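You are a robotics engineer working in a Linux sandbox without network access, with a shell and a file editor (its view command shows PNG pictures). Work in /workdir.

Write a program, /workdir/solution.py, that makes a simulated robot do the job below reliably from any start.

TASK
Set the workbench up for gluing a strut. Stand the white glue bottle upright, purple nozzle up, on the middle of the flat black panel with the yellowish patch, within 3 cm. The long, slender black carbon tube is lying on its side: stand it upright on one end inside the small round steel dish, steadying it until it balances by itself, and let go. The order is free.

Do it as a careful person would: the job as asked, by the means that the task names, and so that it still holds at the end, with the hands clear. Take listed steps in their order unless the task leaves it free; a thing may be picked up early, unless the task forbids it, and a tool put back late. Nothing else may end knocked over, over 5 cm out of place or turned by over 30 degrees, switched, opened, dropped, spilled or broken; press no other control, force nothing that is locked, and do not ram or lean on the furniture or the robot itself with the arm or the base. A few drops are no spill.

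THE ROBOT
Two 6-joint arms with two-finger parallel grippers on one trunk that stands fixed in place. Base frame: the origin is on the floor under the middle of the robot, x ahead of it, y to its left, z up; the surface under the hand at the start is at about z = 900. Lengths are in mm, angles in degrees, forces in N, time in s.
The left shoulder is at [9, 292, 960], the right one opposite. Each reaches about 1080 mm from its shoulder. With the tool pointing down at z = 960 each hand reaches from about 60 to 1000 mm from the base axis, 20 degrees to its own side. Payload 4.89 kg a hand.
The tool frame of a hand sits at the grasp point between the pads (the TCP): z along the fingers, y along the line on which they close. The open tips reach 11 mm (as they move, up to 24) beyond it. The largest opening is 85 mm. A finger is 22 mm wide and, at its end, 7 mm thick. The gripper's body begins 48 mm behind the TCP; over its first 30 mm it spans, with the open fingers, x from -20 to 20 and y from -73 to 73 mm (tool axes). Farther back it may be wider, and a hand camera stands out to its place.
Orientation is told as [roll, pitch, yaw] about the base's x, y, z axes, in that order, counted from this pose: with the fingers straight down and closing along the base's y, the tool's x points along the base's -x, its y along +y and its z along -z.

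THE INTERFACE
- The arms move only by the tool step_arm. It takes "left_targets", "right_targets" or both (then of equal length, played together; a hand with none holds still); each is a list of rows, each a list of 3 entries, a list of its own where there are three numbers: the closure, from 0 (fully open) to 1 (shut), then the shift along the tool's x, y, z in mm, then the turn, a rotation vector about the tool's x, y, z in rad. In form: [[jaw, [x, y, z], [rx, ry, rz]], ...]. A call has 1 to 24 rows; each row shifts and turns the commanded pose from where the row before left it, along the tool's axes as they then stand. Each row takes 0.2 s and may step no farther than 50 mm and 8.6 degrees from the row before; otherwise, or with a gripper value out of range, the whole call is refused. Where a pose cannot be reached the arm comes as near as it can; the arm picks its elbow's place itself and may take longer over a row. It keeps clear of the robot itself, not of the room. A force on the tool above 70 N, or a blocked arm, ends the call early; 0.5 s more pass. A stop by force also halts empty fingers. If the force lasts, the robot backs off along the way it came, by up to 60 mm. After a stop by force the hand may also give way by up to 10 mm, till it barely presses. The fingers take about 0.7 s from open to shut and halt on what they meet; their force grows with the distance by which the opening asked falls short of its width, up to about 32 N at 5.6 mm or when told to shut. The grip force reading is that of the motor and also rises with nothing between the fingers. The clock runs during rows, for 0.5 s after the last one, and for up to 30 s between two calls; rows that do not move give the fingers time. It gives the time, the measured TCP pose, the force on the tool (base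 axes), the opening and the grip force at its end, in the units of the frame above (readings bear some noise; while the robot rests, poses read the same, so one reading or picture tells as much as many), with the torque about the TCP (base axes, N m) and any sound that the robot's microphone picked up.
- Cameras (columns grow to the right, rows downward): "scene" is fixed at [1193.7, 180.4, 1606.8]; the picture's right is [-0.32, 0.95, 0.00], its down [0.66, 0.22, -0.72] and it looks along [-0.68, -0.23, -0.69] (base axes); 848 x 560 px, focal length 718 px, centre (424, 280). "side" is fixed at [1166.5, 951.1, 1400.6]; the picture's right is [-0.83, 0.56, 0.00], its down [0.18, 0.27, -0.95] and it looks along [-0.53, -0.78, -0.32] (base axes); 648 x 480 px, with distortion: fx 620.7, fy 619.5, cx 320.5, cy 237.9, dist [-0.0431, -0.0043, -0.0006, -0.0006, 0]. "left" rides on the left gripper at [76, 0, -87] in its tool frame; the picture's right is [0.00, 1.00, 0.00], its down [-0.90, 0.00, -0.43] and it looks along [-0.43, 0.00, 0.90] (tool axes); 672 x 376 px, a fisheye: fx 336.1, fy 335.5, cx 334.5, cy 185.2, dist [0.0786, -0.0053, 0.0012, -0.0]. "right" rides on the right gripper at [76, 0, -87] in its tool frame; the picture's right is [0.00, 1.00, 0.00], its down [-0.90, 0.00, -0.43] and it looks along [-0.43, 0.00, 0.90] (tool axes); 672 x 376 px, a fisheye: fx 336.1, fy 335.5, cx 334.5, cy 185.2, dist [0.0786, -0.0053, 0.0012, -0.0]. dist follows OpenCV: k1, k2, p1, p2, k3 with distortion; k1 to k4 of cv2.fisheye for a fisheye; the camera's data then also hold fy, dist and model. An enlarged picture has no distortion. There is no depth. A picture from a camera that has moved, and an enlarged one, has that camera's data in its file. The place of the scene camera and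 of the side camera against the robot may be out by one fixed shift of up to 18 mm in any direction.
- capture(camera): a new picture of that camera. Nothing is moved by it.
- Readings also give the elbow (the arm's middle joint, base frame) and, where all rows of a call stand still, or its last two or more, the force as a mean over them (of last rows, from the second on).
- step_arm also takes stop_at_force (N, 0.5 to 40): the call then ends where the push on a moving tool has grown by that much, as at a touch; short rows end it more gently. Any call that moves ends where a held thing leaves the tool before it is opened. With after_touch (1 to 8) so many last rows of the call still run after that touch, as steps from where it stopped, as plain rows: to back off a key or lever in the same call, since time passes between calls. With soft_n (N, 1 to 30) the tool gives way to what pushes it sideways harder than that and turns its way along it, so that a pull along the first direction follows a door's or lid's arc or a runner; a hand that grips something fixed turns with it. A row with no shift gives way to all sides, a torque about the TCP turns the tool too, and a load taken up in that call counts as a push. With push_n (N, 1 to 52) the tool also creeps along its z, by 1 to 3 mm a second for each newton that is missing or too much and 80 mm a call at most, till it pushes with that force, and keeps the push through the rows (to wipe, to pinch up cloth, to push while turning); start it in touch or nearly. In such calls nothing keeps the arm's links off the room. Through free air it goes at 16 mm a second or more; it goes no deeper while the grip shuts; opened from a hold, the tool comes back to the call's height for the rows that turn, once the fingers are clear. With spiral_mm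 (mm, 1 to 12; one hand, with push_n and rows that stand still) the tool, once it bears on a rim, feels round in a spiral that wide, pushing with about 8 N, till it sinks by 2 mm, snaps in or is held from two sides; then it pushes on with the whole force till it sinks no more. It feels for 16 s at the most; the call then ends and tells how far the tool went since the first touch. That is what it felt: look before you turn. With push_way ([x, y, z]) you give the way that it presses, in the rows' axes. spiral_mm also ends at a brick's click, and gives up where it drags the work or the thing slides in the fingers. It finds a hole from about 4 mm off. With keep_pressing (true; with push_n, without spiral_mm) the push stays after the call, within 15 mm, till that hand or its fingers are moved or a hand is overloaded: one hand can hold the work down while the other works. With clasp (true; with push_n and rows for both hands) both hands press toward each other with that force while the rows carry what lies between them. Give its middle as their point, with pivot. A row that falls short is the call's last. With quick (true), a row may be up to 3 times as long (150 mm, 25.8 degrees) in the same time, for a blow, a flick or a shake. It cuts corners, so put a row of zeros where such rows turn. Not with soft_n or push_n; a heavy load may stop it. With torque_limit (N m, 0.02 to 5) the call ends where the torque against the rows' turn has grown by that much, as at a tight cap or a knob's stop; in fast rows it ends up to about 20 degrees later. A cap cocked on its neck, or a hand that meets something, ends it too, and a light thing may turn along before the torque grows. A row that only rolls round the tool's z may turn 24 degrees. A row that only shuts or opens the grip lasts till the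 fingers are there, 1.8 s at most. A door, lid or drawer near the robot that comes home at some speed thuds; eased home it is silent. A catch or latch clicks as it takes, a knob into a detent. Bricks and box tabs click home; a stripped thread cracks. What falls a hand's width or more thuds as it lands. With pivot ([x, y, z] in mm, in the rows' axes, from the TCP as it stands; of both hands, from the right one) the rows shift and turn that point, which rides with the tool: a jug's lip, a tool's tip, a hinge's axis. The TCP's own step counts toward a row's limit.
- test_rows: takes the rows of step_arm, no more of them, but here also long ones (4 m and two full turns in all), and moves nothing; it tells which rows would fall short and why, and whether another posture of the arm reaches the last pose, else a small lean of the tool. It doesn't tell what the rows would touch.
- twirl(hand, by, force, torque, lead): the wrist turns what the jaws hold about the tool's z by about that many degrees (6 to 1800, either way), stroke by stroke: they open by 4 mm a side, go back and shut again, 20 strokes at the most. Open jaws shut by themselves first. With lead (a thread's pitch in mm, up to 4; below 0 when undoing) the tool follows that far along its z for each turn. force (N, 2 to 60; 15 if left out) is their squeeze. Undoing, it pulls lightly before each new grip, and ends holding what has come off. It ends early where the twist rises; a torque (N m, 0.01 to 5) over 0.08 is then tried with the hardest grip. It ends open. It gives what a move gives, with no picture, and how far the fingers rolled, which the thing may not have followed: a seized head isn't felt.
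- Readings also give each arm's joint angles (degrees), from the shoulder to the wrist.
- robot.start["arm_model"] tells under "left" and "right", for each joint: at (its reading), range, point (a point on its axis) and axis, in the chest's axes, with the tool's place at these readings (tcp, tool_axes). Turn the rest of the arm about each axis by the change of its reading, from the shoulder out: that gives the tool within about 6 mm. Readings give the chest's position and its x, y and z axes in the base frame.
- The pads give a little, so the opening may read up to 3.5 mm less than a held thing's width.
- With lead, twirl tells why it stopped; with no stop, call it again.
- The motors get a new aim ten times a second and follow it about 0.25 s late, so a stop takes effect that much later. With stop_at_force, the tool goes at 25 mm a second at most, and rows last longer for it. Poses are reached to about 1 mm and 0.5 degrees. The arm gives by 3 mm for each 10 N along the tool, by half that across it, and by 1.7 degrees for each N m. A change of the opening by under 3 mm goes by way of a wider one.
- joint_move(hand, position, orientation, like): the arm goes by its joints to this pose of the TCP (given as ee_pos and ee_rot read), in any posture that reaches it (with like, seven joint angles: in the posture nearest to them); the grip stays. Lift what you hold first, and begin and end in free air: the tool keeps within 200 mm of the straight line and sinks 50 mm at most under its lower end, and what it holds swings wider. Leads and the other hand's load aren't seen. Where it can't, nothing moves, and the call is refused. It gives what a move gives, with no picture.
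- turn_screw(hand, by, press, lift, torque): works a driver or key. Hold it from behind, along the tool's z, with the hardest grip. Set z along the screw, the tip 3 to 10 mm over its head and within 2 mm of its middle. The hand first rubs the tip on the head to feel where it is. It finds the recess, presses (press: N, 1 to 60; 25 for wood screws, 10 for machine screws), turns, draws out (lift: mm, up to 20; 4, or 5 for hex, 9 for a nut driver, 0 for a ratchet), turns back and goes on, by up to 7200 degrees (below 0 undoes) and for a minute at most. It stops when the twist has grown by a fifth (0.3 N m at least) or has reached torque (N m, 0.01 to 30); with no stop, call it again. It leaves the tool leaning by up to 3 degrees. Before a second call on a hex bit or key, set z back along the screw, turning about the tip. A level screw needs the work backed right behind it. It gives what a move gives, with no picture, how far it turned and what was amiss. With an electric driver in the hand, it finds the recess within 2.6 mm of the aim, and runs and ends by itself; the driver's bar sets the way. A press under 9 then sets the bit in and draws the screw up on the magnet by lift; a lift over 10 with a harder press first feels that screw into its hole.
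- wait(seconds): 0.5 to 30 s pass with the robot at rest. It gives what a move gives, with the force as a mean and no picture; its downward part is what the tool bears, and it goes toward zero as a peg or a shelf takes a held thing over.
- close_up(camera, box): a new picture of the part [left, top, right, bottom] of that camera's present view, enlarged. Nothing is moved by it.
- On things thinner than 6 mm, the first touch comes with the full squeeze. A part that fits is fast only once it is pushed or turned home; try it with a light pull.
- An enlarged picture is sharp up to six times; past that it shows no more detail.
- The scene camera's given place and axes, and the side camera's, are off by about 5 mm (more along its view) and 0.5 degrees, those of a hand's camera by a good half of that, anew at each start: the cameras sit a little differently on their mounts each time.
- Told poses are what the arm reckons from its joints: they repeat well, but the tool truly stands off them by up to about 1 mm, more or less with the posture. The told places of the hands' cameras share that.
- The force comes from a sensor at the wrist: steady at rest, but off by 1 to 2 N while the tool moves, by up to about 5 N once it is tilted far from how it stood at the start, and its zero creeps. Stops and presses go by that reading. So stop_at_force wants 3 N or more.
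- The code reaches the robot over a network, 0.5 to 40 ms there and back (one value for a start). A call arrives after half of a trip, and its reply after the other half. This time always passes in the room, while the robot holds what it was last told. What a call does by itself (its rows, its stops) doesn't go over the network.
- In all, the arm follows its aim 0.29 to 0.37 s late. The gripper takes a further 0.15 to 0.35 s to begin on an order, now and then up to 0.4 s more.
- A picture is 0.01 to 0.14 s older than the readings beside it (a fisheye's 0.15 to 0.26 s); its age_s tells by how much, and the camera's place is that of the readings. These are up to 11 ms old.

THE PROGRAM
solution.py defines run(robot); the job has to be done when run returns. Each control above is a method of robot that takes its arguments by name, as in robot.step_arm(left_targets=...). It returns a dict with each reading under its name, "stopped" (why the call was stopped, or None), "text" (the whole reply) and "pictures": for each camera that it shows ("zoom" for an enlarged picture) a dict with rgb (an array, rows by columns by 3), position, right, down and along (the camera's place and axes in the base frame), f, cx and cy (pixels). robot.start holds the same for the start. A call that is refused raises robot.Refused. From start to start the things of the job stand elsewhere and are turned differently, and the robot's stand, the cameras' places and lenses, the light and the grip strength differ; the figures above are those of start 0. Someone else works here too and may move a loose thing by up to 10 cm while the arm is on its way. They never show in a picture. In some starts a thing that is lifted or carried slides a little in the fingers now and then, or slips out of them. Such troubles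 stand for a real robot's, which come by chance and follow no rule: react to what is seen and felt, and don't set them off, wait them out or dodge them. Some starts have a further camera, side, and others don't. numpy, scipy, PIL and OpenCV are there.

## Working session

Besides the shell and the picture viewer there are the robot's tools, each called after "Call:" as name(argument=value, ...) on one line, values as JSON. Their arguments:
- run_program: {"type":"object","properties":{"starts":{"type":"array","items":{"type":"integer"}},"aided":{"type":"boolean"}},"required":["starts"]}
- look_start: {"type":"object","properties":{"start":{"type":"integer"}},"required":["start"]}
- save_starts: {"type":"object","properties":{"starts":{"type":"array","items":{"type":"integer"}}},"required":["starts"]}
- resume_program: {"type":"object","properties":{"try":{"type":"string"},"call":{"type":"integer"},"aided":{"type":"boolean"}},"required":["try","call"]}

Start 0 reads:
time_s: 0.0
left_ee_pos: [460.0, 116.2, 1176.8]
left_ee_rot: [0.0, -0.1, -0.1]
left_wrist_force: [0.0, 0.0, 0.0]
left_moment: [0.0, 0.0, 0.0]
left_grip_width: 85.3
left_grasp_force: 0.0
left_joint angles: [21.7, -0.9, 0.0, 86.0, 85.1, 90.0, 21.7]
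left_elbow: [51.1, 415.8, 1384.8]
right_ee_pos: [497.8, -258.1, 1213.4]
right_ee_rot: [0.0, 0.0, 0.0]
right_wrist_force: [0.0, 0.0, 0.0]
right_moment: [0.0, 0.0, 0.0]
right_grip_width: 85.3
right_grasp_force: 0.2
right_joint angles: [3.6, -5.2, 0.0, 84.5, 79.4, 90.0, 3.6]
right_elbow: [21.0, -415.0, 1383.2]
chest position: [0.2, 0.0, 960.1]
chest axes: [[1.0, -0.0002, 0.0], [0.0002, 1.0, 0.0], [0.0, 0.0, 1.0]]
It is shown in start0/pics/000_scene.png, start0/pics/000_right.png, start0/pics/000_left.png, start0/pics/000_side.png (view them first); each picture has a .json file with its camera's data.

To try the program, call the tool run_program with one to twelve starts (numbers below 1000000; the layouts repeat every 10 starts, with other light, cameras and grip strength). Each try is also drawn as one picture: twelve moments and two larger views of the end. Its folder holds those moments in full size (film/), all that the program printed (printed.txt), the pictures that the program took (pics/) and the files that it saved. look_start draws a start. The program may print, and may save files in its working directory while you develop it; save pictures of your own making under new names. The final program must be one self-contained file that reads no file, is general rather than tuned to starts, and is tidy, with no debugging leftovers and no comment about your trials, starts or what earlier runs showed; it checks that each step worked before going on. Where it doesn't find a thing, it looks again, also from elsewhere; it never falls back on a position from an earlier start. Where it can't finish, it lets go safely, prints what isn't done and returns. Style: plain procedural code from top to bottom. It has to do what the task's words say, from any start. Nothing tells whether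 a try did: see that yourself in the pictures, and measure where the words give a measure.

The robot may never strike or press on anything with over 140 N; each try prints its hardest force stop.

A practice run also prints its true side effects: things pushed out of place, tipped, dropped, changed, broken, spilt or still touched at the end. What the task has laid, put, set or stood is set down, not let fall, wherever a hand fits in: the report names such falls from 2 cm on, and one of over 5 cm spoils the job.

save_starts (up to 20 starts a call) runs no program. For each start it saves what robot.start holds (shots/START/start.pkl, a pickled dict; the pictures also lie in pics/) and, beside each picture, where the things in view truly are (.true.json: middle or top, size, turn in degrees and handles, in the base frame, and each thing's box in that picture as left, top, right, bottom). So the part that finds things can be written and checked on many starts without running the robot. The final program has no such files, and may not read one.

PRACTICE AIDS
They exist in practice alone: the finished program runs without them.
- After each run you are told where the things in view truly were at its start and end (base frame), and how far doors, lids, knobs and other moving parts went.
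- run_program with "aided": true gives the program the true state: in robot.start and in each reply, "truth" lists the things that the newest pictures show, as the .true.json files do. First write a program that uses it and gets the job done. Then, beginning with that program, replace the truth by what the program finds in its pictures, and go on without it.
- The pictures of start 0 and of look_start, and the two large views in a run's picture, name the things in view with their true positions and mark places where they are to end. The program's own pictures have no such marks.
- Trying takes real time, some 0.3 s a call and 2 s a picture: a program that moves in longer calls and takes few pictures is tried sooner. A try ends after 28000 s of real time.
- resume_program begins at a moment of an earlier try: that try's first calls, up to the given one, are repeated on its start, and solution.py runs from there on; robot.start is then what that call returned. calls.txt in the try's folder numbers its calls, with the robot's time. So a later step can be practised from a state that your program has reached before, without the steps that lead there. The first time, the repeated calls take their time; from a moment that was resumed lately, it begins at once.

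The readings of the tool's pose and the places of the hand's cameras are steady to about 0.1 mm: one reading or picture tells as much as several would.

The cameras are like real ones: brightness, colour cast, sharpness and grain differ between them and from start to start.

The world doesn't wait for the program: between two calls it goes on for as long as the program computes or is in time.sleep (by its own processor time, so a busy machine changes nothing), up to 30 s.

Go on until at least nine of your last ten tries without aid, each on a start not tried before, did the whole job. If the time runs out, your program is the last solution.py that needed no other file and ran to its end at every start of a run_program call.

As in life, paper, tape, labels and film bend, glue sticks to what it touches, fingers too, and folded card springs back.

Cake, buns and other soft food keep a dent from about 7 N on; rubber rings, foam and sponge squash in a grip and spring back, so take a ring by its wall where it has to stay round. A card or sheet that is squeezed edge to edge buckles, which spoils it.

```bash
cd /workdir; ls -laR . | head -50; cat start0/pics/*.json; nproc; python3 -V
```

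```text
.:
total 16
drwxr-xr-x  4 agent agent 4096 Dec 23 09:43 .
drwxr-xr-x 22 root  root  4096 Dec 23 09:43 ..
drwxr-xr-x  2 agent agent 4096 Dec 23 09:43 pics
drwxr-xr-x  3 agent agent 4096 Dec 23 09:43 start0

./pics:
total 8
drwxr-xr-x 2 agent agent 4096 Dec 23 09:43 .
drwxr-xr-x 4 agent agent 4096 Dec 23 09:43 ..

./start0:
total 12
drwxr-xr-x 3 agent agent 4096 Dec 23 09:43 .
drwxr-xr-x 4 agent agent 4096 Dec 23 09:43 ..
drwxr-xr-x 2 agent agent 4096 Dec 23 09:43 pics

./start0/pics:
total 1824
drwxr-xr-x 2 agent agent   4096 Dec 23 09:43 .
drwxr-xr-x 3 agent agent   4096 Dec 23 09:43 ..
-rw-r--r-- 1 agent agent    267 Jan  1  1970 000_left.json
-rw-r--r-- 1 agent agent 303711 Jan  1  1970 000_left.png
-rw-r--r-- 1 agent agent    269 Jan  1  1970 000_right.json
-rw-r--r-- 1 agent agent 364867 Jan  1  1970 000_right.png
-rw-r--r-- 1 agent agent    194 Jan  1  1970 000_scene.json
-rw-r--r-- 1 agent agent 726302 Jan  1  1970 000_scene.png
-rw-r--r-- 1 agent agent    278 Jan  1  1970 000_side.json
-rw-r--r-- 1 agent agent 438065 Jan  1  1970 000_side.png
{"position": [383.2, 117.4, 1263.0], "right": [0.0026, 1.0, -0.0004], "down": [0.9024, -0.0022, 0.431], "along": [0.431, -0.0015, -0.9024], "f": 336.1, "cx": 334.5, "cy": 185.2, "fy": 335.5, "dist": [0.0786, -0.0053, 0.0012, -0.0], "model": "fisheye", "age_s": 0.162}{"position": [420.7, -258.0, 1299.8], "right": [0.0018, 1.0, 0.0004], "down": [0.9031, -0.0019, 0.4294], "along": [0.4294, -0.0004, -0.9031], "f": 336.1, "cx": 334.5, "cy": 185.2, "fy": 335.5, "dist": [0.0786, -0.0053, 0.0012, -0.0], "model": "fisheye", "age_s": 0.183}{"position": [1193.7, 180.4, 1606.8], "right": [-0.3155, 0.9489, 0.0], "down": [0.6586, 0.2189, -0.72], "along": [-0.6832, -0.2271, -0.694], "f": 717.8, "cx": 424.0, "cy": 280.0, "age_s": 0.041}{"position":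 [1166.5, 951.1, 1400.6], "right": [-0.8289, 0.5593, 0.0], "down": [0.1806, 0.2676, -0.9465], "along": [-0.5294, -0.7846, -0.3228], "f": 620.7, "cx": 320.5, "cy": 237.9, "fy": 619.5, "dist": [-0.0431, -0.0043, -0.0006, -0.0006, 0], "model": "radial", "age_s": 0.021}2
Python 3.13.15
```

View /workdir/start0/pics/000_scene.png

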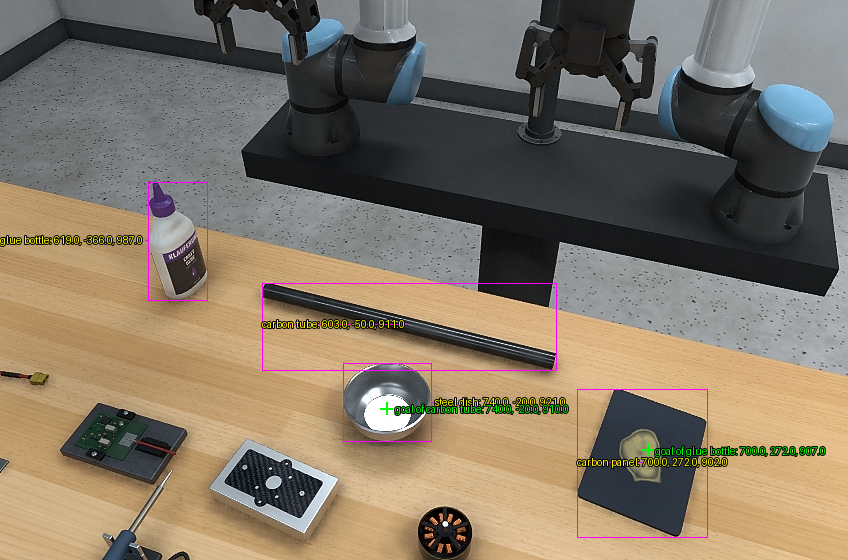

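View /workdir/start0/pics/000_right.png

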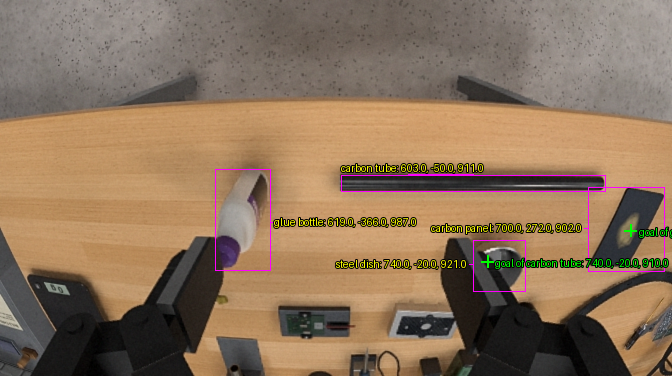

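View /workdir/start0/pics/000_left.png

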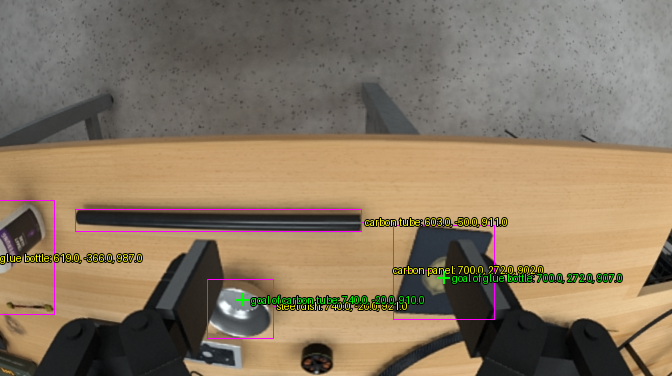

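View /workdir/start0/pics/000_side.png

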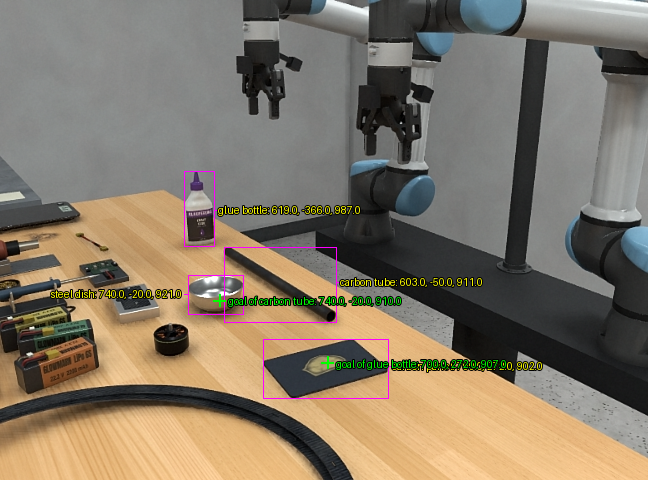

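Call:
save_starts(starts=[0,1,2,3,4,5,6,7,8,9,10,11,12,13,14,15,16,17,18,19])

```text
shots/0: start.pkl, pics/000_scene.true.json, pics/000_right.true.json, pics/000_left.true.json, pics/000_side.true.json
shots/1: start.pkl, pics/000_scene.true.json, pics/000_right.true.json, pics/000_left.true.json, pics/000_side.true.json
shots/2: start.pkl, pics/000_scene.true.json, pics/000_right.true.json, pics/000_left.true.json, pics/000_side.true.json
shots/3: start.pkl, pics/000_scene.true.json, pics/000_right.true.json, pics/000_left.true.json, pics/000_side.true.json
shots/4: start.pkl, pics/000_scene.true.json, pics/000_right.true.json, pics/000_left.true.json, pics/000_side.true.json
shots/5: start.pkl, pics/000_scene.true.json, pics/000_right.true.json, pics/000_left.true.json, pics/000_side.true.json
shots/6: start.pkl, pics/000_scene.true.json, pics/000_right.true.json, pics/000_left.true.json, pics/000_side.true.json
shots/7: start.pkl, pics/000_scene.true.json, pics/000_right.true.json, pics/000_left.true.json, pics/000_side.true.json
shots/8: start.pkl, pics/000_scene.true.json, pics/000_right.true.json, pics/000_left.true.json, pics/000_side.true.json
shots/9: start.pkl, pics/000_scene.true.json, pics/000_right.true.json, pics/000_left.true.json, pics/000_side.true.json
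shots/10: start.pkl, pics/000_scene.true.json, pics/000_right.true.json, pics/000_left.true.json, pics/000_side.true.json
shots/11: start.pkl, pics/000_scene.true.json, pics/000_right.true.json, pics/000_left.true.json, pics/000_side.true.json
shots/12: start.pkl, pics/000_scene.true.json, pics/000_right.true.json, pics/000_left.true.json, pics/000_side.true.json
shots/13: start.pkl, pics/000_scene.true.json, pics/000_right.true.json, pics/000_left.true.json, pics/000_side.true.json
shots/14: start.pkl, pics/000_scene.true.json, pics/000_right.true.json, pics/000_left.true.json, pics/000_side.true.json
shots/15: start.pkl, pics/000_scene.true.json, pics/000_right.true.json, pics/000_left.true.json, pics/000_side.true.json
shots/16: start.pkl, pics/000_scene.true.json, pics/000_right.true.json, pics/000_left.true.json, pics/000_side.true.json
shots/17: start.pkl, pics/000_scene.true.json, pics/000_right.true.json, pics/000_left.true.json, pics/000_side.true.json
shots/18: start.pkl, pics/000_scene.true.json, pics/000_right.true.json, pics/000_left.true.json, pics/000_side.true.json
shots/19: start.pkl, pics/000_scene.true.json, pics/000_right.true.json, pics/000_left.true.json, pics/000_side.true.json
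```

```bash
cd /workdir; ls shots/0 shots/0/pics; cat shots/0/pics/000_scene.true.json; echo; python3 -c "
import pickle
s=pickle.load(open('shots/0/start.pkl','rb'))
for k,v in s.items():
    if k=='pictures':
        for c,p in v.items(): print(c,{a:(b if a!='rgb' else b.shape) for a,b in p.items()})
    else: print(k,repr(v))
"
python3 -c "import cv2,scipy,numpy;print(cv2.__version__,scipy.__version__,numpy.__version__)"; pip list 2>/dev/null
```

```text
shots/0:
pics
start.pkl

shots/0/pics:
000_left.json
000_left.png
000_left.true.json
000_right.json
000_right.png
000_right.true.json
000_scene.json
000_scene.png
000_scene.true.json
000_side.json
000_side.png
000_side.true.json
{"time_s": 0.0, "things": [{"name": "glue bottle", "centre": [619.0, -366.0, 987.0], "size": [66.0, 42.0, 175.0], "yaw": 172.0, "tilt": 0, "foot_top_z": [900.0, 1075.0], "box": [148, 182, 207, 300]}, {"name": "carbon panel", "centre": [700.0, 272.0, 902.0], "size": [160.0, 110.0, 4.0], "yaw": -7.0, "tilt": 0, "foot_top_z": [900.0, 904.0], "box": [577, 389, 707, 537]}, {"name": "carbon tube", "centre": [603.0, -50.0, 911.0], "size": [400.0, 22.0, 22.0], "yaw": -90.0, "tilt": 15, "foot_top_z": [897.0, 924.0], "box": [262, 283, 556, 370]}, {"name": "steel dish", "centre": [740.0, -20.0, 921.0], "size": [100.0, 98.0, 41.0], "yaw": -90.0, "tilt": 0, "foot_top_z": [900.0, 941.0], "box": [343, 363, 431, 441]}]}
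stopped None
text 'time_s: 0.0\nleft_ee_pos: [460.0, 116.2, 1176.8]\nleft_ee_rot: [0.0, -0.1, -0.1]\nleft_wrist_force: [0.0, 0.0, 0.0]\nleft_moment: [0.0, 0.0, 0.0]\nleft_grip_width: 85.3\nleft_grasp_force: 0.0\nleft_joint angles: [21.7, -0.9, 0.0, 86.0, 85.1, 90.0, 21.7]\nleft_elbow: [51.1, 415.8, 1384.8]\nright_ee_pos: [497.8, -258.1, 1213.4]\nright_ee_rot: [0.0, 0.0, 0.0]\nright_wrist_force: [0.0, 0.0, 0.0]\nright_moment: [0.0, 0.0, 0.0]\nright_grip_width: 85.3\nright_grasp_force: 0.2\nright_joint angles: [3.6, -5.2, 0.0, 84.5, 79.4, 90.0, 3.6]\nright_elbow: [21.0, -415.0, 1383.2]\nchest position: [0.2, 0.0, 960.1]\nchest axes: [[1.0, -0.0002, 0.0], [0.0002, 1.0, 0.0], [0.0, 0.0, 1.0]]'
time_s 0.0
left_ee_pos [460.0, 116.2, 1176.8]
left_ee_rot [0.0, -0.1, -0.1]
left_wrist_force [0.0, 0.0, 0.0]
left_moment [0.0, 0.0, 0.0]
left_grip_width 85.3
left_grasp_force 0.0
left_joint angles [21.7, -0.9, 0.0, 86.0, 85.1, 90.0, 21.7]
left_elbow [51.1, 415.8, 1384.8]
right_ee_pos [497.8, -258.1, 1213.4]
right_ee_rot [0.0, 0.0, 0.0]
right_wrist_force [0.0, 0.0, 0.0]
right_moment [0.0, 0.0, 0.0]
right_grip_width 85.3
right_grasp_force 0.2
right_joint angles [3.6, -5.2, 0.0, 84.5, 79.4, 90.0, 3.6]
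right_elbow [21.0, -415.0, 1383.2]
chest position [0.2, 0.0, 960.1]
chest axes [[1.0, -0.0002, 0.0], [0.0002, 1.0, 0.0], [0.0, 0.0, 1.0]]
scene {'position': array([1193.7,  180.4, 1606.8]), 'right': array([-0.3155,  0.9489,  0.    ]), 'down': array([ 0.6586,  0.2189, -0.72  ]), 'along': array([-0.6832, -0.2271, -0.694 ]), 'f': 717.8, 'cx': 424.0, 'cy': 280.0, 'age_s': 0.041, 'rgb': (560, 848, 3)}
right {'position': array([ 420.7, -258. , 1299.8]), 'right': array([1.8e-03, 1.0e+00, 4.0e-04]), 'down': array([ 0.9031, -0.0019,  0.4294]), 'along': array([ 4.294e-01, -4.000e-04, -9.031e-01]), 'f': 336.1, 'cx': 334.5, 'cy': 185.2, 'fy': 335.5, 'dist': array([ 0.0786, -0.0053,  0.0012, -0.    ]), 'model': 'fisheye', 'age_s': 0.183, 'rgb': (376, 672, 3)}
left {'position': array([ 383.2,  117.4, 1263. ]), 'right': array([ 2.6e-03,  1.0e+00, -4.0e-04]), 'down': array([ 0.9024, -0.0022,  0.431 ]), 'along': array([ 0.431 , -0.0015, -0.9024]), 'f': 336.1, 'cx': 334.5, 'cy': 185.2, 'fy': 335.5, 'dist': array([ 0.0786, -0.0053,  0.0012, -0.    ]), 'model': 'fisheye', 'age_s': 0.162, 'rgb': (376, 672, 3)}
side {'position': array([1166.5,  951.1, 1400.6]), 'right': array([-0.8289,  0.5593,  0.    ]), 'down': array([ 0.1806,  0.2676, -0.9465]), 'along': array([-0.5294, -0.7846, -0.3228]), 'f': 620.7, 'cx': 320.5, 'cy': 237.9, 'fy': 619.5, 'dist': array([-0.0431, -0.0043, -0.0006, -0.0006,  0.    ]), 'model': 'radial', 'age_s': 0.021, 'rgb': (480, 648, 3)}
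arm_model {'left': {'at': [21.73, -0.91, 0.0, 85.98, 85.14, 90.03, 21.66], 'range': [[-170.0, 170.0], [-95.0, 112.0], [0.0, 0.0], [2.0, 164.0], [-66.0, 273.0], [-170.0, 170.0], [-175.0, 175.0]], 'point': [[60.0, 420.0, 0.0], [8.9, 291.8, 0.0], [8.9, 291.8, 0.0], [51.1, 416.0, 424.9], [413.9, 271.4, 458.6], [366.9, 153.4, 458.6], [459.9, 116.4, 358.8]], 'axis': [[0.0, 0.0, -1.0], [0.3703, 0.9289, 0.0], [0.0, 0.0, 0.0], [0.3703, 0.9289, 0.0], [-0.3703, -0.9289, 0.0], [0.9289, -0.3703, 0.0012], [-0.0013, -0.0001, 1.0]], 'slides': [False, False, False, False, False, False, False], 'tcp': [460.1, 116.4, 216.7], 'tool_axes': [[-1.0, 0.0013, -0.0013], [0.0013, 1.0, 0.0001], [0.0013, 0.0001, -1.0]]}, 'right': {'at': [3.61, -5.15, 0.0, 84.54, 79.37, 89.99, 3.64], 'range': [[-170.0, 170.0], [-95.0, 112.0], [0.0, 0.0], [2.0, 164.0], [-66.0, 273.0], [-170.0, 170.0], [-175.0, 175.0]], 'point': [[60.0, -420.0, 0.0], [51.3, -282.3, 0.0], [51.3, -282.3, 0.0], [21.5, -415.4, 423.3], [406.0, -391.1, 495.5], [398.0, -264.4, 495.5], [497.8, -258.1, 395.4]], 'axis': [[0.0, 0.0, 1.0], [-0.063, 0.998, 0.0], [0.0, 0.0, 0.0], [-0.063, 0.998, 0.0], [0.063, -0.998, 0.0], [-0.998, -0.063, 0.0003], [-0.0003, 0.0002, -1.0]], 'slides': [False, False, False, False, False, False, False], 'tcp': [497.7, -258.0, 253.4], 'tool_axes': [[-1.0, 0.0005, 0.0003], [0.0005, 1.0, 0.0002], [-0.0003, 0.0002, -1.0]]}}
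4.12.0 1.16.1 2.3.5
```

```bash
cd /workdir; mkdir -p dev; cat > dev/mont.py <<'E'
import sys,cv2,numpy as np
def mont(files,cols,out,scale=1.0,labels=None):
    ims=[cv2.imread(f) if isinstance(f,str) else f for f in files]
    ims=[cv2.resize(i,None,fx=scale,fy=scale,interpolation=cv2.INTER_AREA if scale<1 else cv2.INTER_CUBIC) for i in ims]
    h=max(i.shape[0] for i in ims);w=max(i.shape[1] for i in ims)
    rows=(len(ims)+cols-1)//cols
    M=np.zeros((rows*h,cols*w,3),np.uint8)
    for k,i in enumerate(ims):
        M[k//cols*h:k//cols*h+i.shape[0],k%cols*w:k%cols*w+i.shape[1]]=i
        t=labels[k] if labels else (files[k] if isinstance(files[k],str) else str(k))
        cv2.putText(M,str(t)[-40:],(k%cols*w+4,k//cols*h+16),0,0.5,(0,255,0),1)
    cv2.imwrite(out,M)
if __name__=='__main__':
    mont(sys.argv[4:],int(sys.argv[2]),sys.argv[1],float(sys.argv[3]))
E
python3 dev/mont.py dev/m1.png 2 1 shots/{1,2,3,4}/pics/000_scene.png; python3 dev/mont.py dev/m2.png 2 1 shots/{5,6,7,8,9,10}/pics/000_scene.png
```

```text
(no output)
```

View /workdir/dev/m1.png

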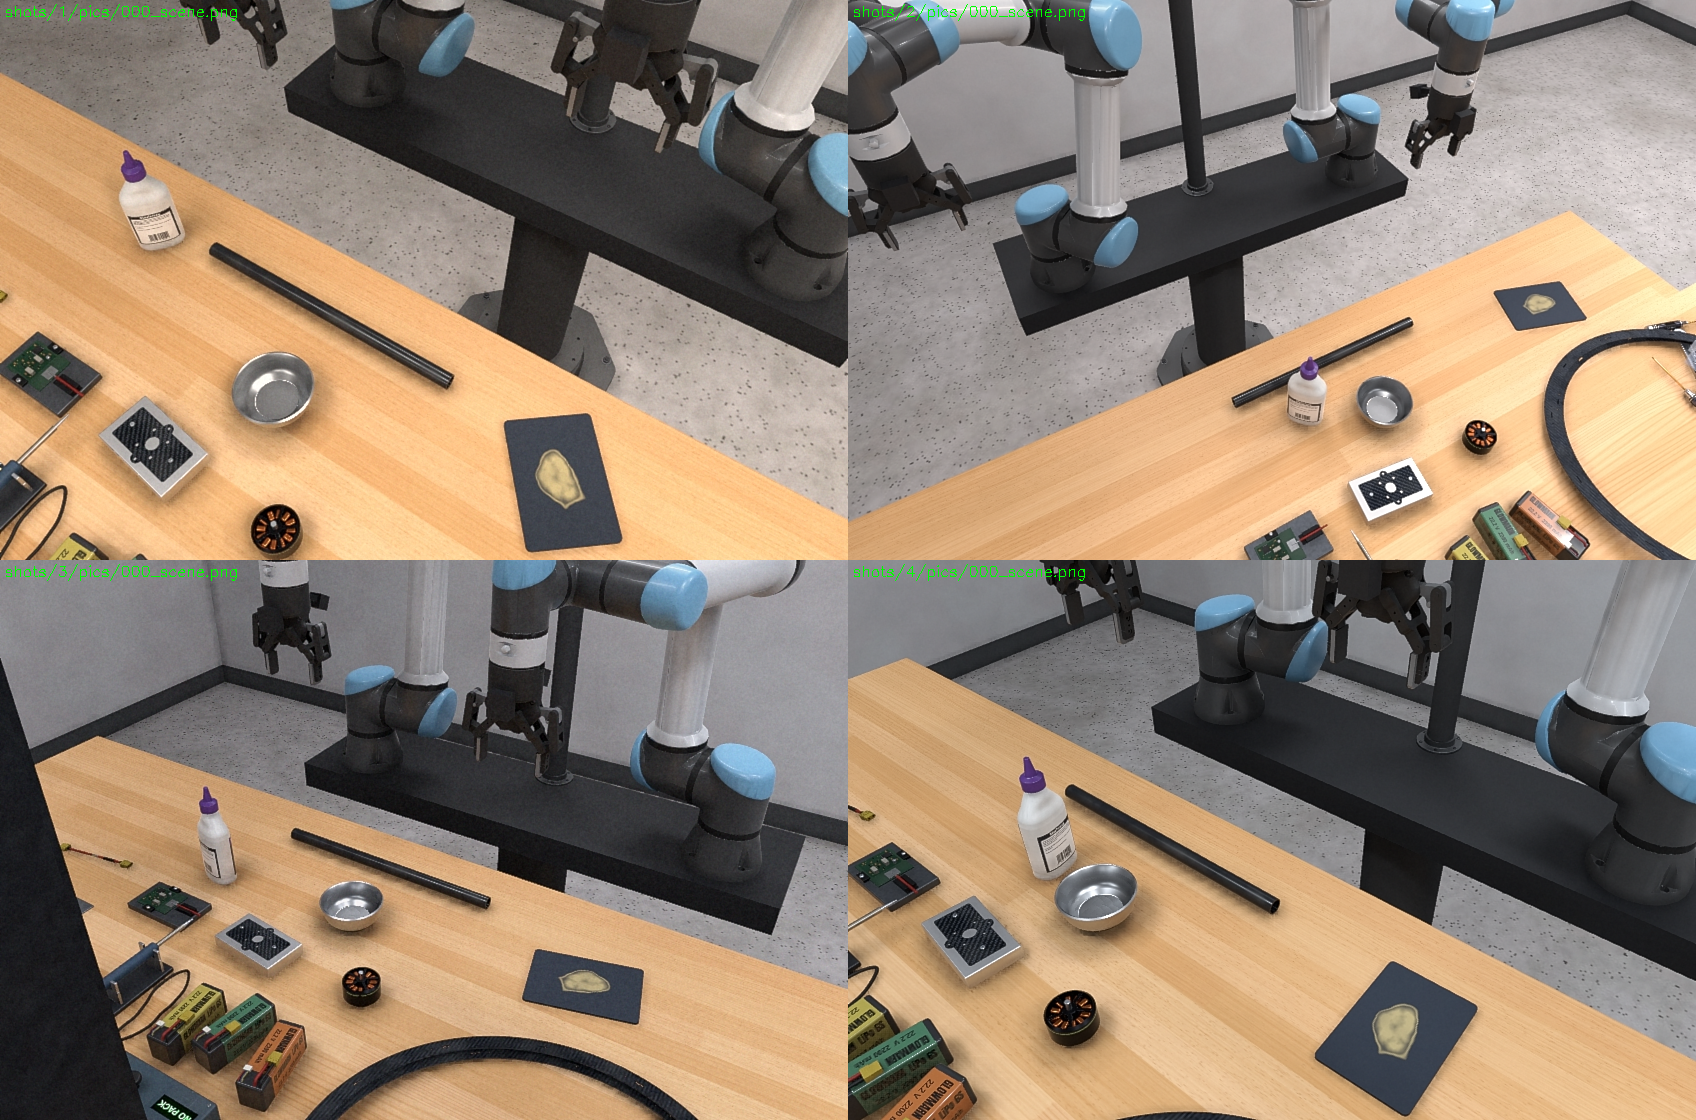

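View /workdir/dev/m2.png

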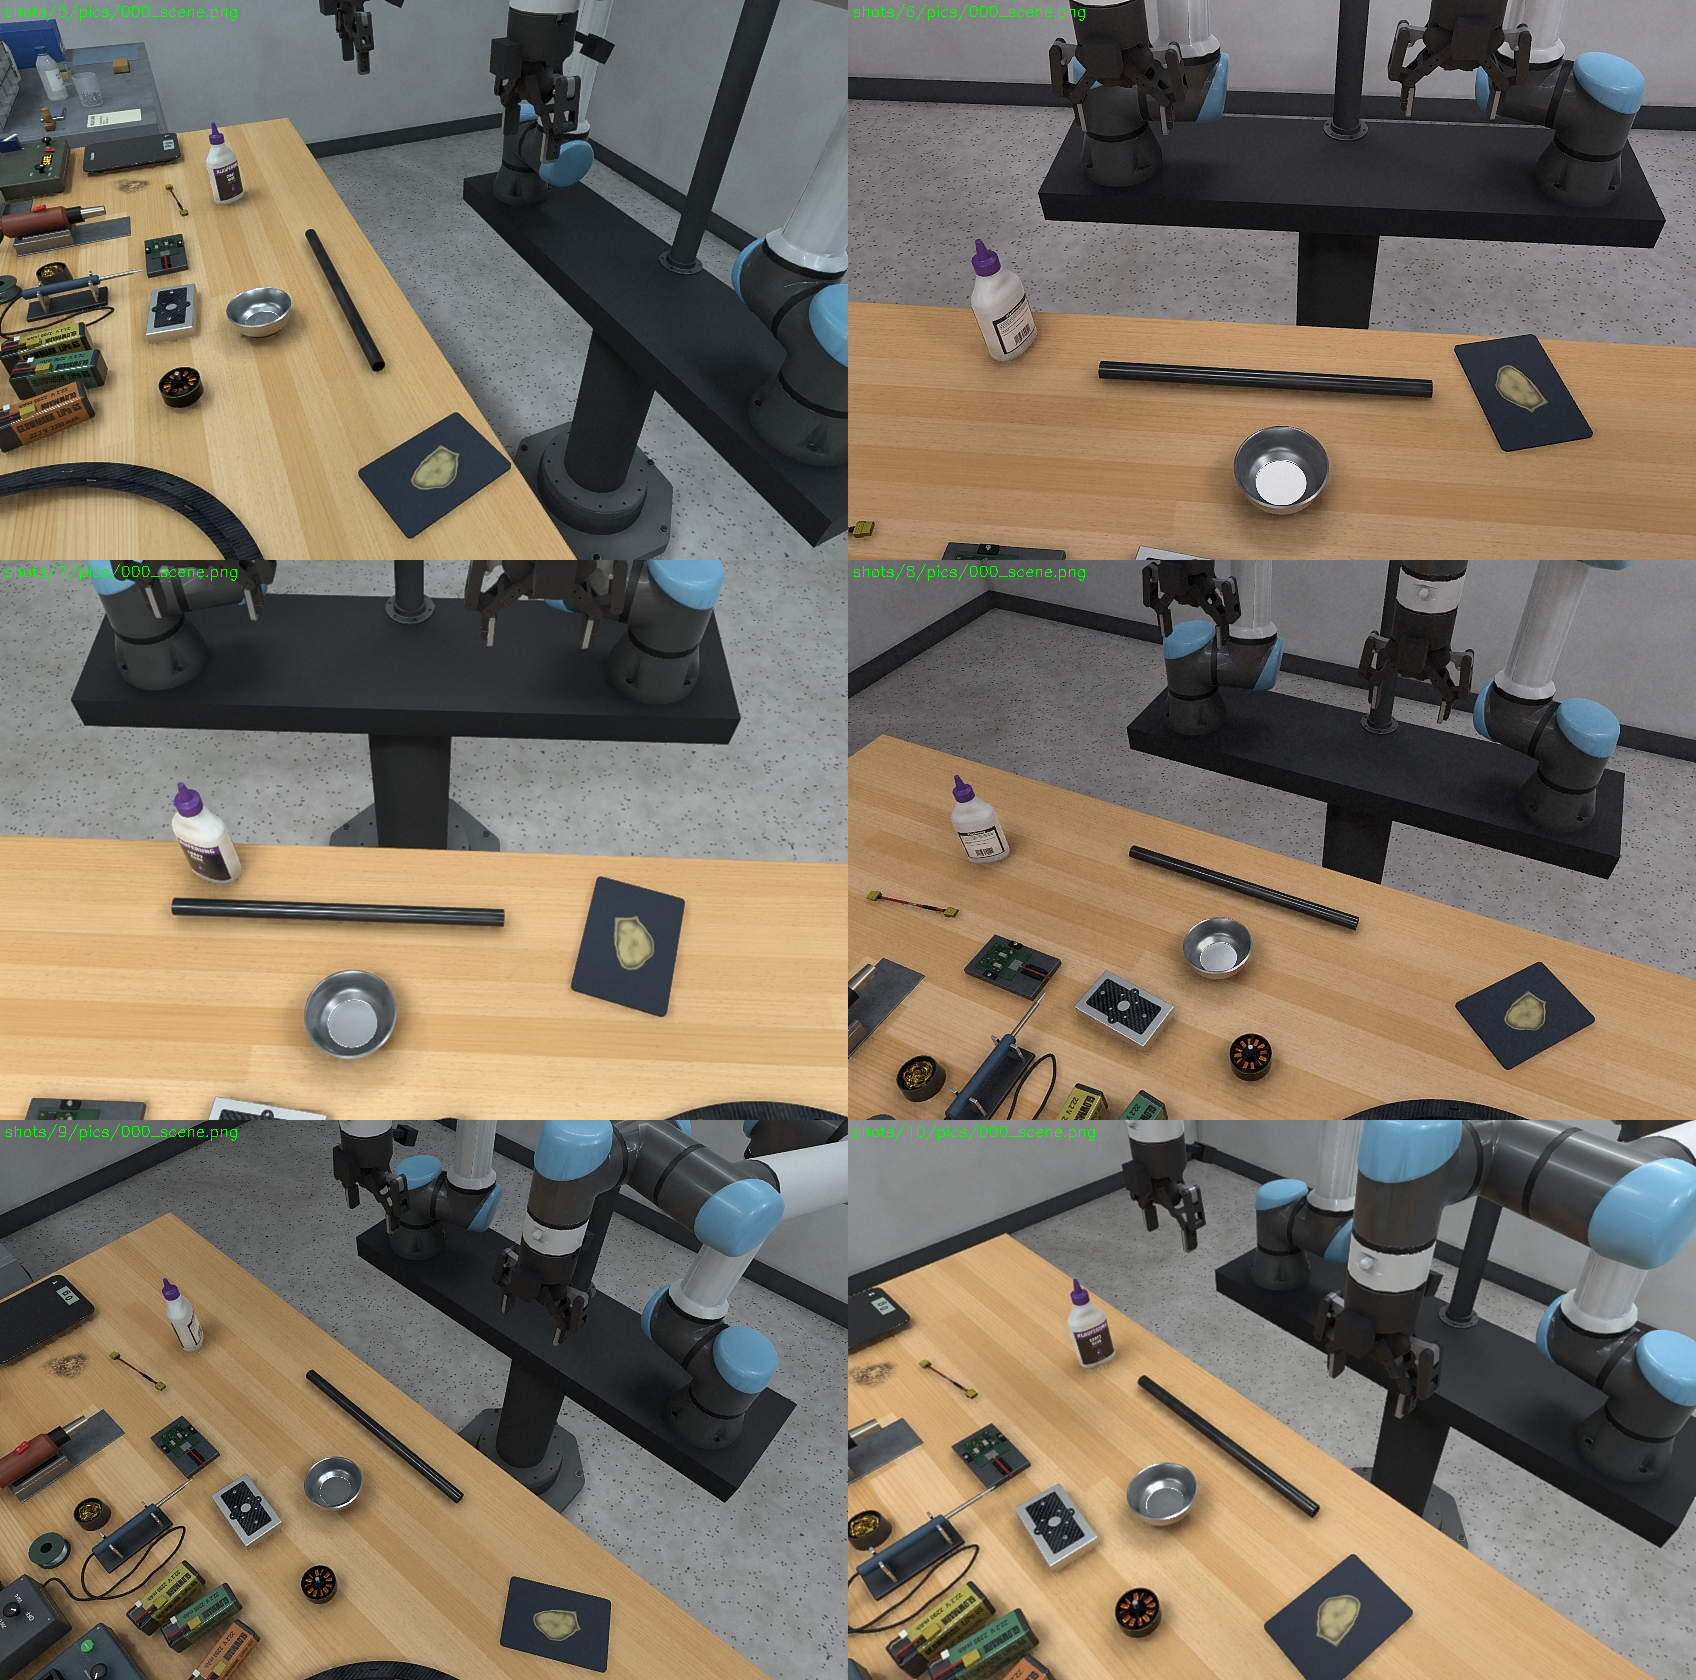

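```bash
cd /workdir; python3 -c "
import pickle,json,glob
for i in range(20):
    s=pickle.load(open(f'shots/{i}/start.pkl','rb'))
    T={}
    for f in glob.glob(f'shots/{i}/pics/*.true.json'):
        for t in json.load(open(f))['things']: T[t['name']]=t
    print(i,list(s['pictures']),s['left_ee_pos'],s['right_ee_pos'],s['left_ee_rot'],s['right_ee_rot'],s['chest position'],s['chest axes'][0], s['pictures']['scene']['position'],s['pictures']['scene']['f'])
    for n,t in sorted(T.items()): print('    ',n,t['centre'],t['size'],t['yaw'],t['tilt'],t['foot_top_z'])
"
```

```text
0 ['scene', 'right', 'left', 'side'] [460.0, 116.2, 1176.8] [497.8, -258.1, 1213.4] [0.0, -0.1, -0.1] [0.0, 0.0, 0.0] [0.2, 0.0, 960.1] [1.0, -0.0002, 0.0] [1193.7  180.4 1606.8] 717.8
     carbon panel [700.0, 272.0, 902.0] [160.0, 110.0, 4.0] -7.0 0 [900.0, 904.0]
     carbon tube [603.0, -50.0, 911.0] [400.0, 22.0, 22.0] -90.0 15 [897.0, 924.0]
     glue bottle [619.0, -366.0, 987.0] [66.0, 42.0, 175.0] 172.0 0 [900.0, 1075.0]
     steel dish [740.0, -20.0, 921.0] [100.0, 98.0, 41.0] -90.0 0 [900.0, 941.0]
1 ['scene', 'right', 'left', 'side'] [440.1, 177.3, 1258.5] [477.2, -293.7, 1181.8] [0.0, 0.0, 0.0] [0.0, 0.0, 0.0] [0.0, 0.1, 960.0] [1.0, 0.0, 0.0] [1011.   310.1 1749.1] 734.5
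     carbon panel [638.0, 274.0, 902.0] [160.0, 110.0, 4.0] 38.0 0 [900.0, 904.0]
     carbon tube [603.0, -100.0, 911.0] [400.0, 22.0, 22.0] -90.0 15 [897.0, 924.0]
     glue bottle [625.0, -384.0, 987.0] [66.0, 42.0, 175.0] -39.0 0 [900.0, 1075.0]
     steel dish [740.0, -70.0, 921.0] [100.0, 98.0, 41.0] -90.0 0 [900.0, 941.0]
2 ['scene', 'right', 'left', 'side'] [482.3, 285.7, 1164.1] [375.7, -601.0, 1255.8] [0.0, 0.0, 0.0] [0.0, 0.1, 0.0] [0.1, -0.0, 959.9] [1.0, 0.0, 0.0] [1185.  -477.1 1857.9] 600.7
     carbon panel [742.0, 425.0, 902.0] [160.0, 110.0, 4.0] -108.0 0 [900.0, 904.0]
     carbon tube [653.0, -50.0, 911.0] [400.0, 22.0, 22.0] -90.0 15 [897.0, 924.0]
     glue bottle [730.0, -147.0, 987.0] [66.0, 42.0, 175.0] -136.0 0 [900.0, 1075.0]
     steel dish [790.0, -20.0, 921.0] [100.0, 98.0, 41.0] -90.0 0 [900.0, 941.0]
3 ['scene', 'right', 'left', 'side'] [535.4, 164.4, 1166.3] [494.6, -263.4, 1199.9] [0.0, 0.0, -0.1] [0.0, 0.0, 0.0] [0.1, -0.2, 959.8] [1.0, -0.0002, 0.0] [1444.9  571.7 1692.5] 769.3
     brushless motor [820.0, 90.0, 923.0] [54.0, 54.0, 46.0] -90.0 0 [900.0, 946.0]
     carbon panel [639.0, 349.0, 902.0] [160.0, 110.0, 4.0] -76.0 0 [900.0, 904.0]
     carbon tube [553.0, -50.0, 911.0] [400.0, 22.0, 22.0] -90.0 15 [897.0, 924.0]
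     clamped circuit board [820.0, -290.0, 909.0] [120.0, 70.0, 19.0] -90.0 0 [900.0, 919.0]
     glue bottle [710.0, -283.0, 987.0] [66.0, 42.0, 175.0] -108.0 0 [900.0, 1075.0]
     short red lead [820.0, -253.0, 916.0] [64.0, 3.0, 3.0] -90.0 0 [914.0, 917.0]
     steel dish [690.0, -20.0, 921.0] [100.0, 98.0, 41.0] -90.0 0 [900.0, 941.0]
4 ['scene', 'right', 'left', 'side'] [449.0, 152.4, 1213.3] [527.2, -192.0, 1194.4] [0.0, 0.0, 0.0] [0.0, 0.0, 0.0] [-0.1, 0.1, 959.8] [1.0, -0.0002, 0.0] [1022.7  478.5 1541.5] 698.6
     assembly jig [820.0, -150.0, 910.0] [120.0, 70.0, 20.0] -97.0 0 [900.0, 920.0]
     carbon motor plate [820.0, -150.0, 921.0] [96.0, 46.0, 2.0] -97.0 0 [920.0, 922.0]
     carbon panel [610.0, 313.0, 902.0] [160.0, 110.0, 4.0] 1.0 0 [900.0, 904.0]
     carbon tube [553.0, -100.0, 911.0] [400.0, 22.0, 22.0] -90.0 15 [897.0, 924.0]
     clamped circuit board [820.0, -340.0, 909.0] [120.0, 70.0, 19.0] -90.0 0 [900.0, 919.0]
     glue bottle [669.0, -188.0, 987.0] [66.0, 42.0, 175.0] 12.0 0 [900.0, 1075.0]Traceback (most recent call last):
  File "<string>", line 9, in <module>
    for n,t in sorted(T.items()): print('    ',n,t['centre'],t['size'],t['yaw'],t['tilt'],t['foot_top_z'])
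                                                             ~^^^^^^^^
KeyError: 'size'
```

```bash
cd /workdir; python3 -c "
import pickle,json,glob
for i in range(20):
    s=pickle.load(open(f'shots/{i}/start.pkl','rb'))
    T={}
    for f in glob.glob(f'shots/{i}/pics/*.true.json'):
        for t in json.load(open(f))['things']: T[t['name']]=t
    print(i,'side' in list(s['pictures']),s['left_ee_pos'],s['right_ee_pos'],s['chest position'], s['pictures']['scene']['position'],s['pictures']['scene']['f'], s['pictures']['scene']['rgb'].shape,s['pictures']['scene'].get('model'),s['pictures']['left']['f'],s['pictures']['left']['rgb'].shape)
    print('   ',' | '.join(f\"{n} {t.get('centre')} {t.get('yaw')}\" for n,t in sorted(T.items()) if n in ('carbon panel','carbon tube','glue bottle','steel dish')))
    if i in(4,5,9): print('       ',[ {k:v for k,v in t.items() if k!='box'} for n,t in T.items() if n not in ('carbon panel','carbon tube','glue bottle','steel dish')])
"
```

```text
0 True [460.0, 116.2, 1176.8] [497.8, -258.1, 1213.4] [0.2, 0.0, 960.1] [1193.7  180.4 1606.8] 717.8 (560, 848, 3) None 336.1 (376, 672, 3)
    carbon panel [700.0, 272.0, 902.0] -7.0 | carbon tube [603.0, -50.0, 911.0] -90.0 | glue bottle [619.0, -366.0, 987.0] 172.0 | steel dish [740.0, -20.0, 921.0] -90.0
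1 True [440.1, 177.3, 1258.5] [477.2, -293.7, 1181.8] [0.0, 0.1, 960.0] [1011.   310.1 1749.1] 734.5 (560, 848, 3) None 336.1 (376, 672, 3)
    carbon panel [638.0, 274.0, 902.0] 38.0 | carbon tube [603.0, -100.0, 911.0] -90.0 | glue bottle [625.0, -384.0, 987.0] -39.0 | steel dish [740.0, -70.0, 921.0] -90.0
2 True [482.3, 285.7, 1164.1] [375.7, -601.0, 1255.8] [0.1, -0.0, 959.9] [1185.  -477.1 1857.9] 600.7 (560, 848, 3) None 336.1 (376, 672, 3)
    carbon panel [742.0, 425.0, 902.0] -108.0 | carbon tube [653.0, -50.0, 911.0] -90.0 | glue bottle [730.0, -147.0, 987.0] -136.0 | steel dish [790.0, -20.0, 921.0] -90.0
3 True [535.4, 164.4, 1166.3] [494.6, -263.4, 1199.9] [0.1, -0.2, 959.8] [1444.9  571.7 1692.5] 769.3 (560, 848, 3) None 336.1 (376, 672, 3)
    carbon panel [639.0, 349.0, 902.0] -76.0 | carbon tube [553.0, -50.0, 911.0] -90.0 | glue bottle [710.0, -283.0, 987.0] -108.0 | steel dish [690.0, -20.0, 921.0] -90.0
4 True [449.0, 152.4, 1213.3] [527.2, -192.0, 1194.4] [-0.1, 0.1, 959.8] [1022.7  478.5 1541.5] 698.6 (560, 848, 3) None 336.1 (376, 672, 3)
    carbon panel [610.0, 313.0, 902.0] 1.0 | carbon tube [553.0, -100.0, 911.0] -90.0 | glue bottle [669.0, -188.0, 987.0] 12.0 | steel dish [690.0, -70.0, 921.0] -90.0
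        [{'name': 'outer jig screw', 'centre': [816.0, -186.0, 924.0], 'moves': 'turns', 'axis': [0.0, 0.0, -1.0], 'pivot': [816.0, -186.0, 924.0], 'now': 0.0, 'shut_open': [0.0, 612.0]}, {'name': 'carbon motor plate', 'centre': [820.0, -150.0, 921.0], 'size': [96.0, 46.0, 2.0], 'yaw': -97.0, 'tilt': 0, 'foot_top_z': [920.0, 922.0]}, {'name': 'near jig screw', 'centre': [824.0, -114.0, 924.0], 'moves': 'turns', 'axis': [0.0, 0.0, -1.0], 'pivot': [824.0, -114.0, 924.0], 'now': 0.0, 'shut_open': [0.0, 612.0]}, {'name': 'assembly jig', 'centre': [820.0, -150.0, 910.0], 'size': [120.0, 70.0, 20.0], 'yaw': -97.0, 'tilt': 0, 'foot_top_z': [900.0, 920.0]}, {'name': 'short red lead', 'centre': [820.0, -303.0, 916.0], 'size': [64.0, 3.0, 3.0], 'yaw': -90.0, 'tilt': 0, 'foot_top_z': [914.0, 917.0]}, {'name': 'clamped circuit board', 'centre': [820.0, -340.0, 909.0], 'size': [120.0, 70.0, 19.0], 'yaw': -90.0, 'tilt': 0, 'foot_top_z': [900.0, 919.0]}]
5 True [445.8, 163.4, 1230.4] [519.2, -310.5, 1212.0] [0.0, -0.1, 960.0] [ 827.5  739.6 1534.4] 586.9 (560, 848, 3) None 336.1 (376, 672, 3)
    carbon panel [646.0, 339.0, 902.0] -166.0 | carbon tube [653.0, -50.0, 911.0] -90.0 | glue bottle [777.0, -478.0, 987.0] -148.0 | steel dish [790.0, -20.0, 921.0] -90.0
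        []
6 True [464.3, 97.4, 1181.1] [491.0, -270.3, 1162.3] [-0.1, 0.2, 959.9] [1234.   -45.6 1643.9] 761.6 (560, 848, 3) None 336.1 (376, 672, 3)
    carbon panel [638.0, 208.0, 902.0] 15.0 | carbon tube [653.0, -100.0, 911.0] -90.0 | glue bottle [611.0, -424.0, 987.0] -22.0 | steel dish [790.0, -70.0, 921.0] -90.0
7 True [445.5, 160.9, 1214.2] [444.9, -163.8, 1238.2] [-0.0, 0.0, 960.0] [1030.3   72.3 1737.1] 769.3 (560, 848, 3) None 336.1 (376, 672, 3)
    carbon panel [626.0, 300.0, 902.0] 164.0 | carbon tube [603.0, -50.0, 911.0] -90.0 | glue bottle [541.0, -212.0, 987.0] 68.0 | steel dish [740.0, -20.0, 921.0] -90.0
8 True [451.4, 146.3, 1210.3] [434.3, -191.9, 1239.9] [-0.2, -0.0, 960.0] [1243.   273.3 1726.8] 658.5 (560, 848, 3) None 336.1 (376, 672, 3)
    carbon panel [654.0, 410.0, 902.0] 140.0 | carbon tube [603.0, -50.0, 911.0] -90.0 | glue bottle [698.0, -476.0, 987.0] -53.0 | steel dish [740.0, -20.0, 921.0] -90.0
9 True [440.1, 177.0, 1216.5] [450.7, -146.7, 1241.1] [-0.0, 0.1, 959.9] [ 986.2  466.  1852.6] 591.7 (560, 848, 3) None 336.1 (376, 672, 3)
    carbon panel [655.0, 445.0, 902.0] 119.0 | carbon tube [603.0, 0.0, 911.0] -90.0 | glue bottle [710.0, -454.0, 987.0] 50.0 | steel dish [740.0, 30.0, 921.0] -90.0
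        []
10 True [571.6, 186.1, 1163.0] [505.6, -242.2, 1160.3] [0.0, 0.1, 959.9] [ 994.9  443.8 1634.6] 584.7 (560, 848, 3) None 336.1 (376, 672, 3)
    carbon panel [700.0, 272.0, 902.0] -7.0 | carbon tube [603.0, -50.0, 911.0] -90.0 | glue bottle [619.0, -366.0, 987.0] 172.0 | steel dish [740.0, -20.0, 921.0] -90.0
11 True [462.5, 105.5, 1162.0] [553.7, -324.3, 1175.2] [0.1, 0.0, 960.2] [1033.6 -473.6 1663.5] 713.1 (560, 848, 3) None 336.1 (376, 672, 3)
    carbon panel [638.0, 274.0, 902.0] 38.0 | carbon tube [603.0, -100.0, 911.0] -90.0 | glue bottle [625.0, -384.0, 987.0] -39.0 | steel dish [740.0, -70.0, 921.0] -90.0
12 True [555.6, 236.3, 1195.3] [461.8, -107.9, 1183.2] [-0.1, -0.1, 960.0] [1520.3  506.4 1797.9] 769.3 (560, 848, 3) None 336.1 (376, 672, 3)
    carbon panel [742.0, 425.0, 902.0] -108.0 | carbon tube [653.0, -50.0, 911.0] -90.0 | glue bottle [730.0, -147.0, 987.0] -136.0 | steel dish [790.0, -20.0, 921.0] -90.0
13 True [570.4, 234.3, 1161.7] [521.0, -206.8, 1198.1] [0.1, -0.1, 960.1] [1055.8  419.3 1668. ] 735.0 (560, 848, 3) None 336.1 (376, 672, 3)
    carbon panel [639.0, 349.0, 902.0] -76.0 | carbon tube [553.0, -50.0, 911.0] -90.0 | glue bottle [710.0, -283.0, 987.0] -108.0 | steel dish [690.0, -20.0, 921.0] -90.0
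14 True [448.7, 154.7, 1211.8] [444.6, -165.7, 1248.1] [0.1, -0.0, 960.0] [1015.6   61.4 1727. ] 769.3 (560, 848, 3) None 336.1 (376, 672, 3)
    carbon panel [610.0, 313.0, 902.0] 1.0 | carbon tube [553.0, -100.0, 911.0] -90.0 | glue bottle [669.0, -188.0, 987.0] 12.0 | steel dish [690.0, -70.0, 921.0] -90.0
15 True [520.6, 207.0, 1179.9] [495.0, -262.6, 1241.4] [0.1, 0.1, 959.9] [1373.3 -227.5 1603.2] 668.9 (560, 848, 3) None 336.1 (376, 672, 3)
    carbon panel [646.0, 339.0, 902.0] -166.0 | carbon tube [653.0, -50.0, 911.0] -90.0 | glue bottle [777.0, -478.0, 987.0] -148.0 | steel dish [790.0, -20.0, 921.0] -90.0
16 True [378.4, 84.2, 1258.5] [507.6, -369.0, 1167.4] [0.1, 0.1, 959.8] [1176.1  375.7 1496.6] 751.3 (560, 848, 3) None 336.1 (376, 672, 3)
    carbon panel [638.0, 208.0, 902.0] 15.0 | carbon tube [653.0, -100.0, 911.0] -90.0 | glue bottle [611.0, -424.0, 987.0] -22.0 | steel dish [790.0, -70.0, 921.0] -90.0
17 True [495.0, 262.9, 1196.2] [555.9, -229.5, 1183.9] [-0.1, 0.1, 960.1] [ 977.7 -126.2 1747.4] 656.9 (560, 848, 3) None 336.1 (376, 672, 3)
    carbon panel [626.0, 300.0, 902.0] 164.0 | carbon tube [603.0, -50.0, 911.0] -90.0 | glue bottle [541.0, -212.0, 987.0] 68.0 | steel dish [740.0, -20.0, 921.0] -90.0
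18 True [524.2, 197.3, 1198.8] [425.0, -210.4, 1240.7] [0.1, -0.1, 960.0] [1102.3  161.7 1879.9] 637.8 (560, 848, 3) None 336.1 (376, 672, 3)
    carbon panel [654.0, 410.0, 902.0] 140.0 | carbon tube [603.0, -50.0, 911.0] -90.0 | glue bottle [698.0, -476.0, 987.0] -53.0 | steel dish [740.0, -20.0, 921.0] -90.0
19 True [514.9, 222.9, 1169.0] [445.5, -163.9, 1237.1] [0.2, 0.1, 960.1] [1072.7  282.4 1883.8] 653.8 (560, 848, 3) None 336.1 (376, 672, 3)
    carbon panel [655.0, 445.0, 902.0] 119.0 | carbon tube [603.0, 0.0, 911.0] -90.0 | glue bottle [710.0, -454.0, 987.0] 50.0 | steel dish [740.0, 30.0, 921.0] -90.0
```

```bash
cd /workdir; python3 dev/mont.py dev/m1.png 3 0.9 shots/{1,2,3,4,5,6,7,8,9}/pics/000_left.png shots/{1,2,3,4,5,6}/pics/000_right.png
```

```text
(no output)
```

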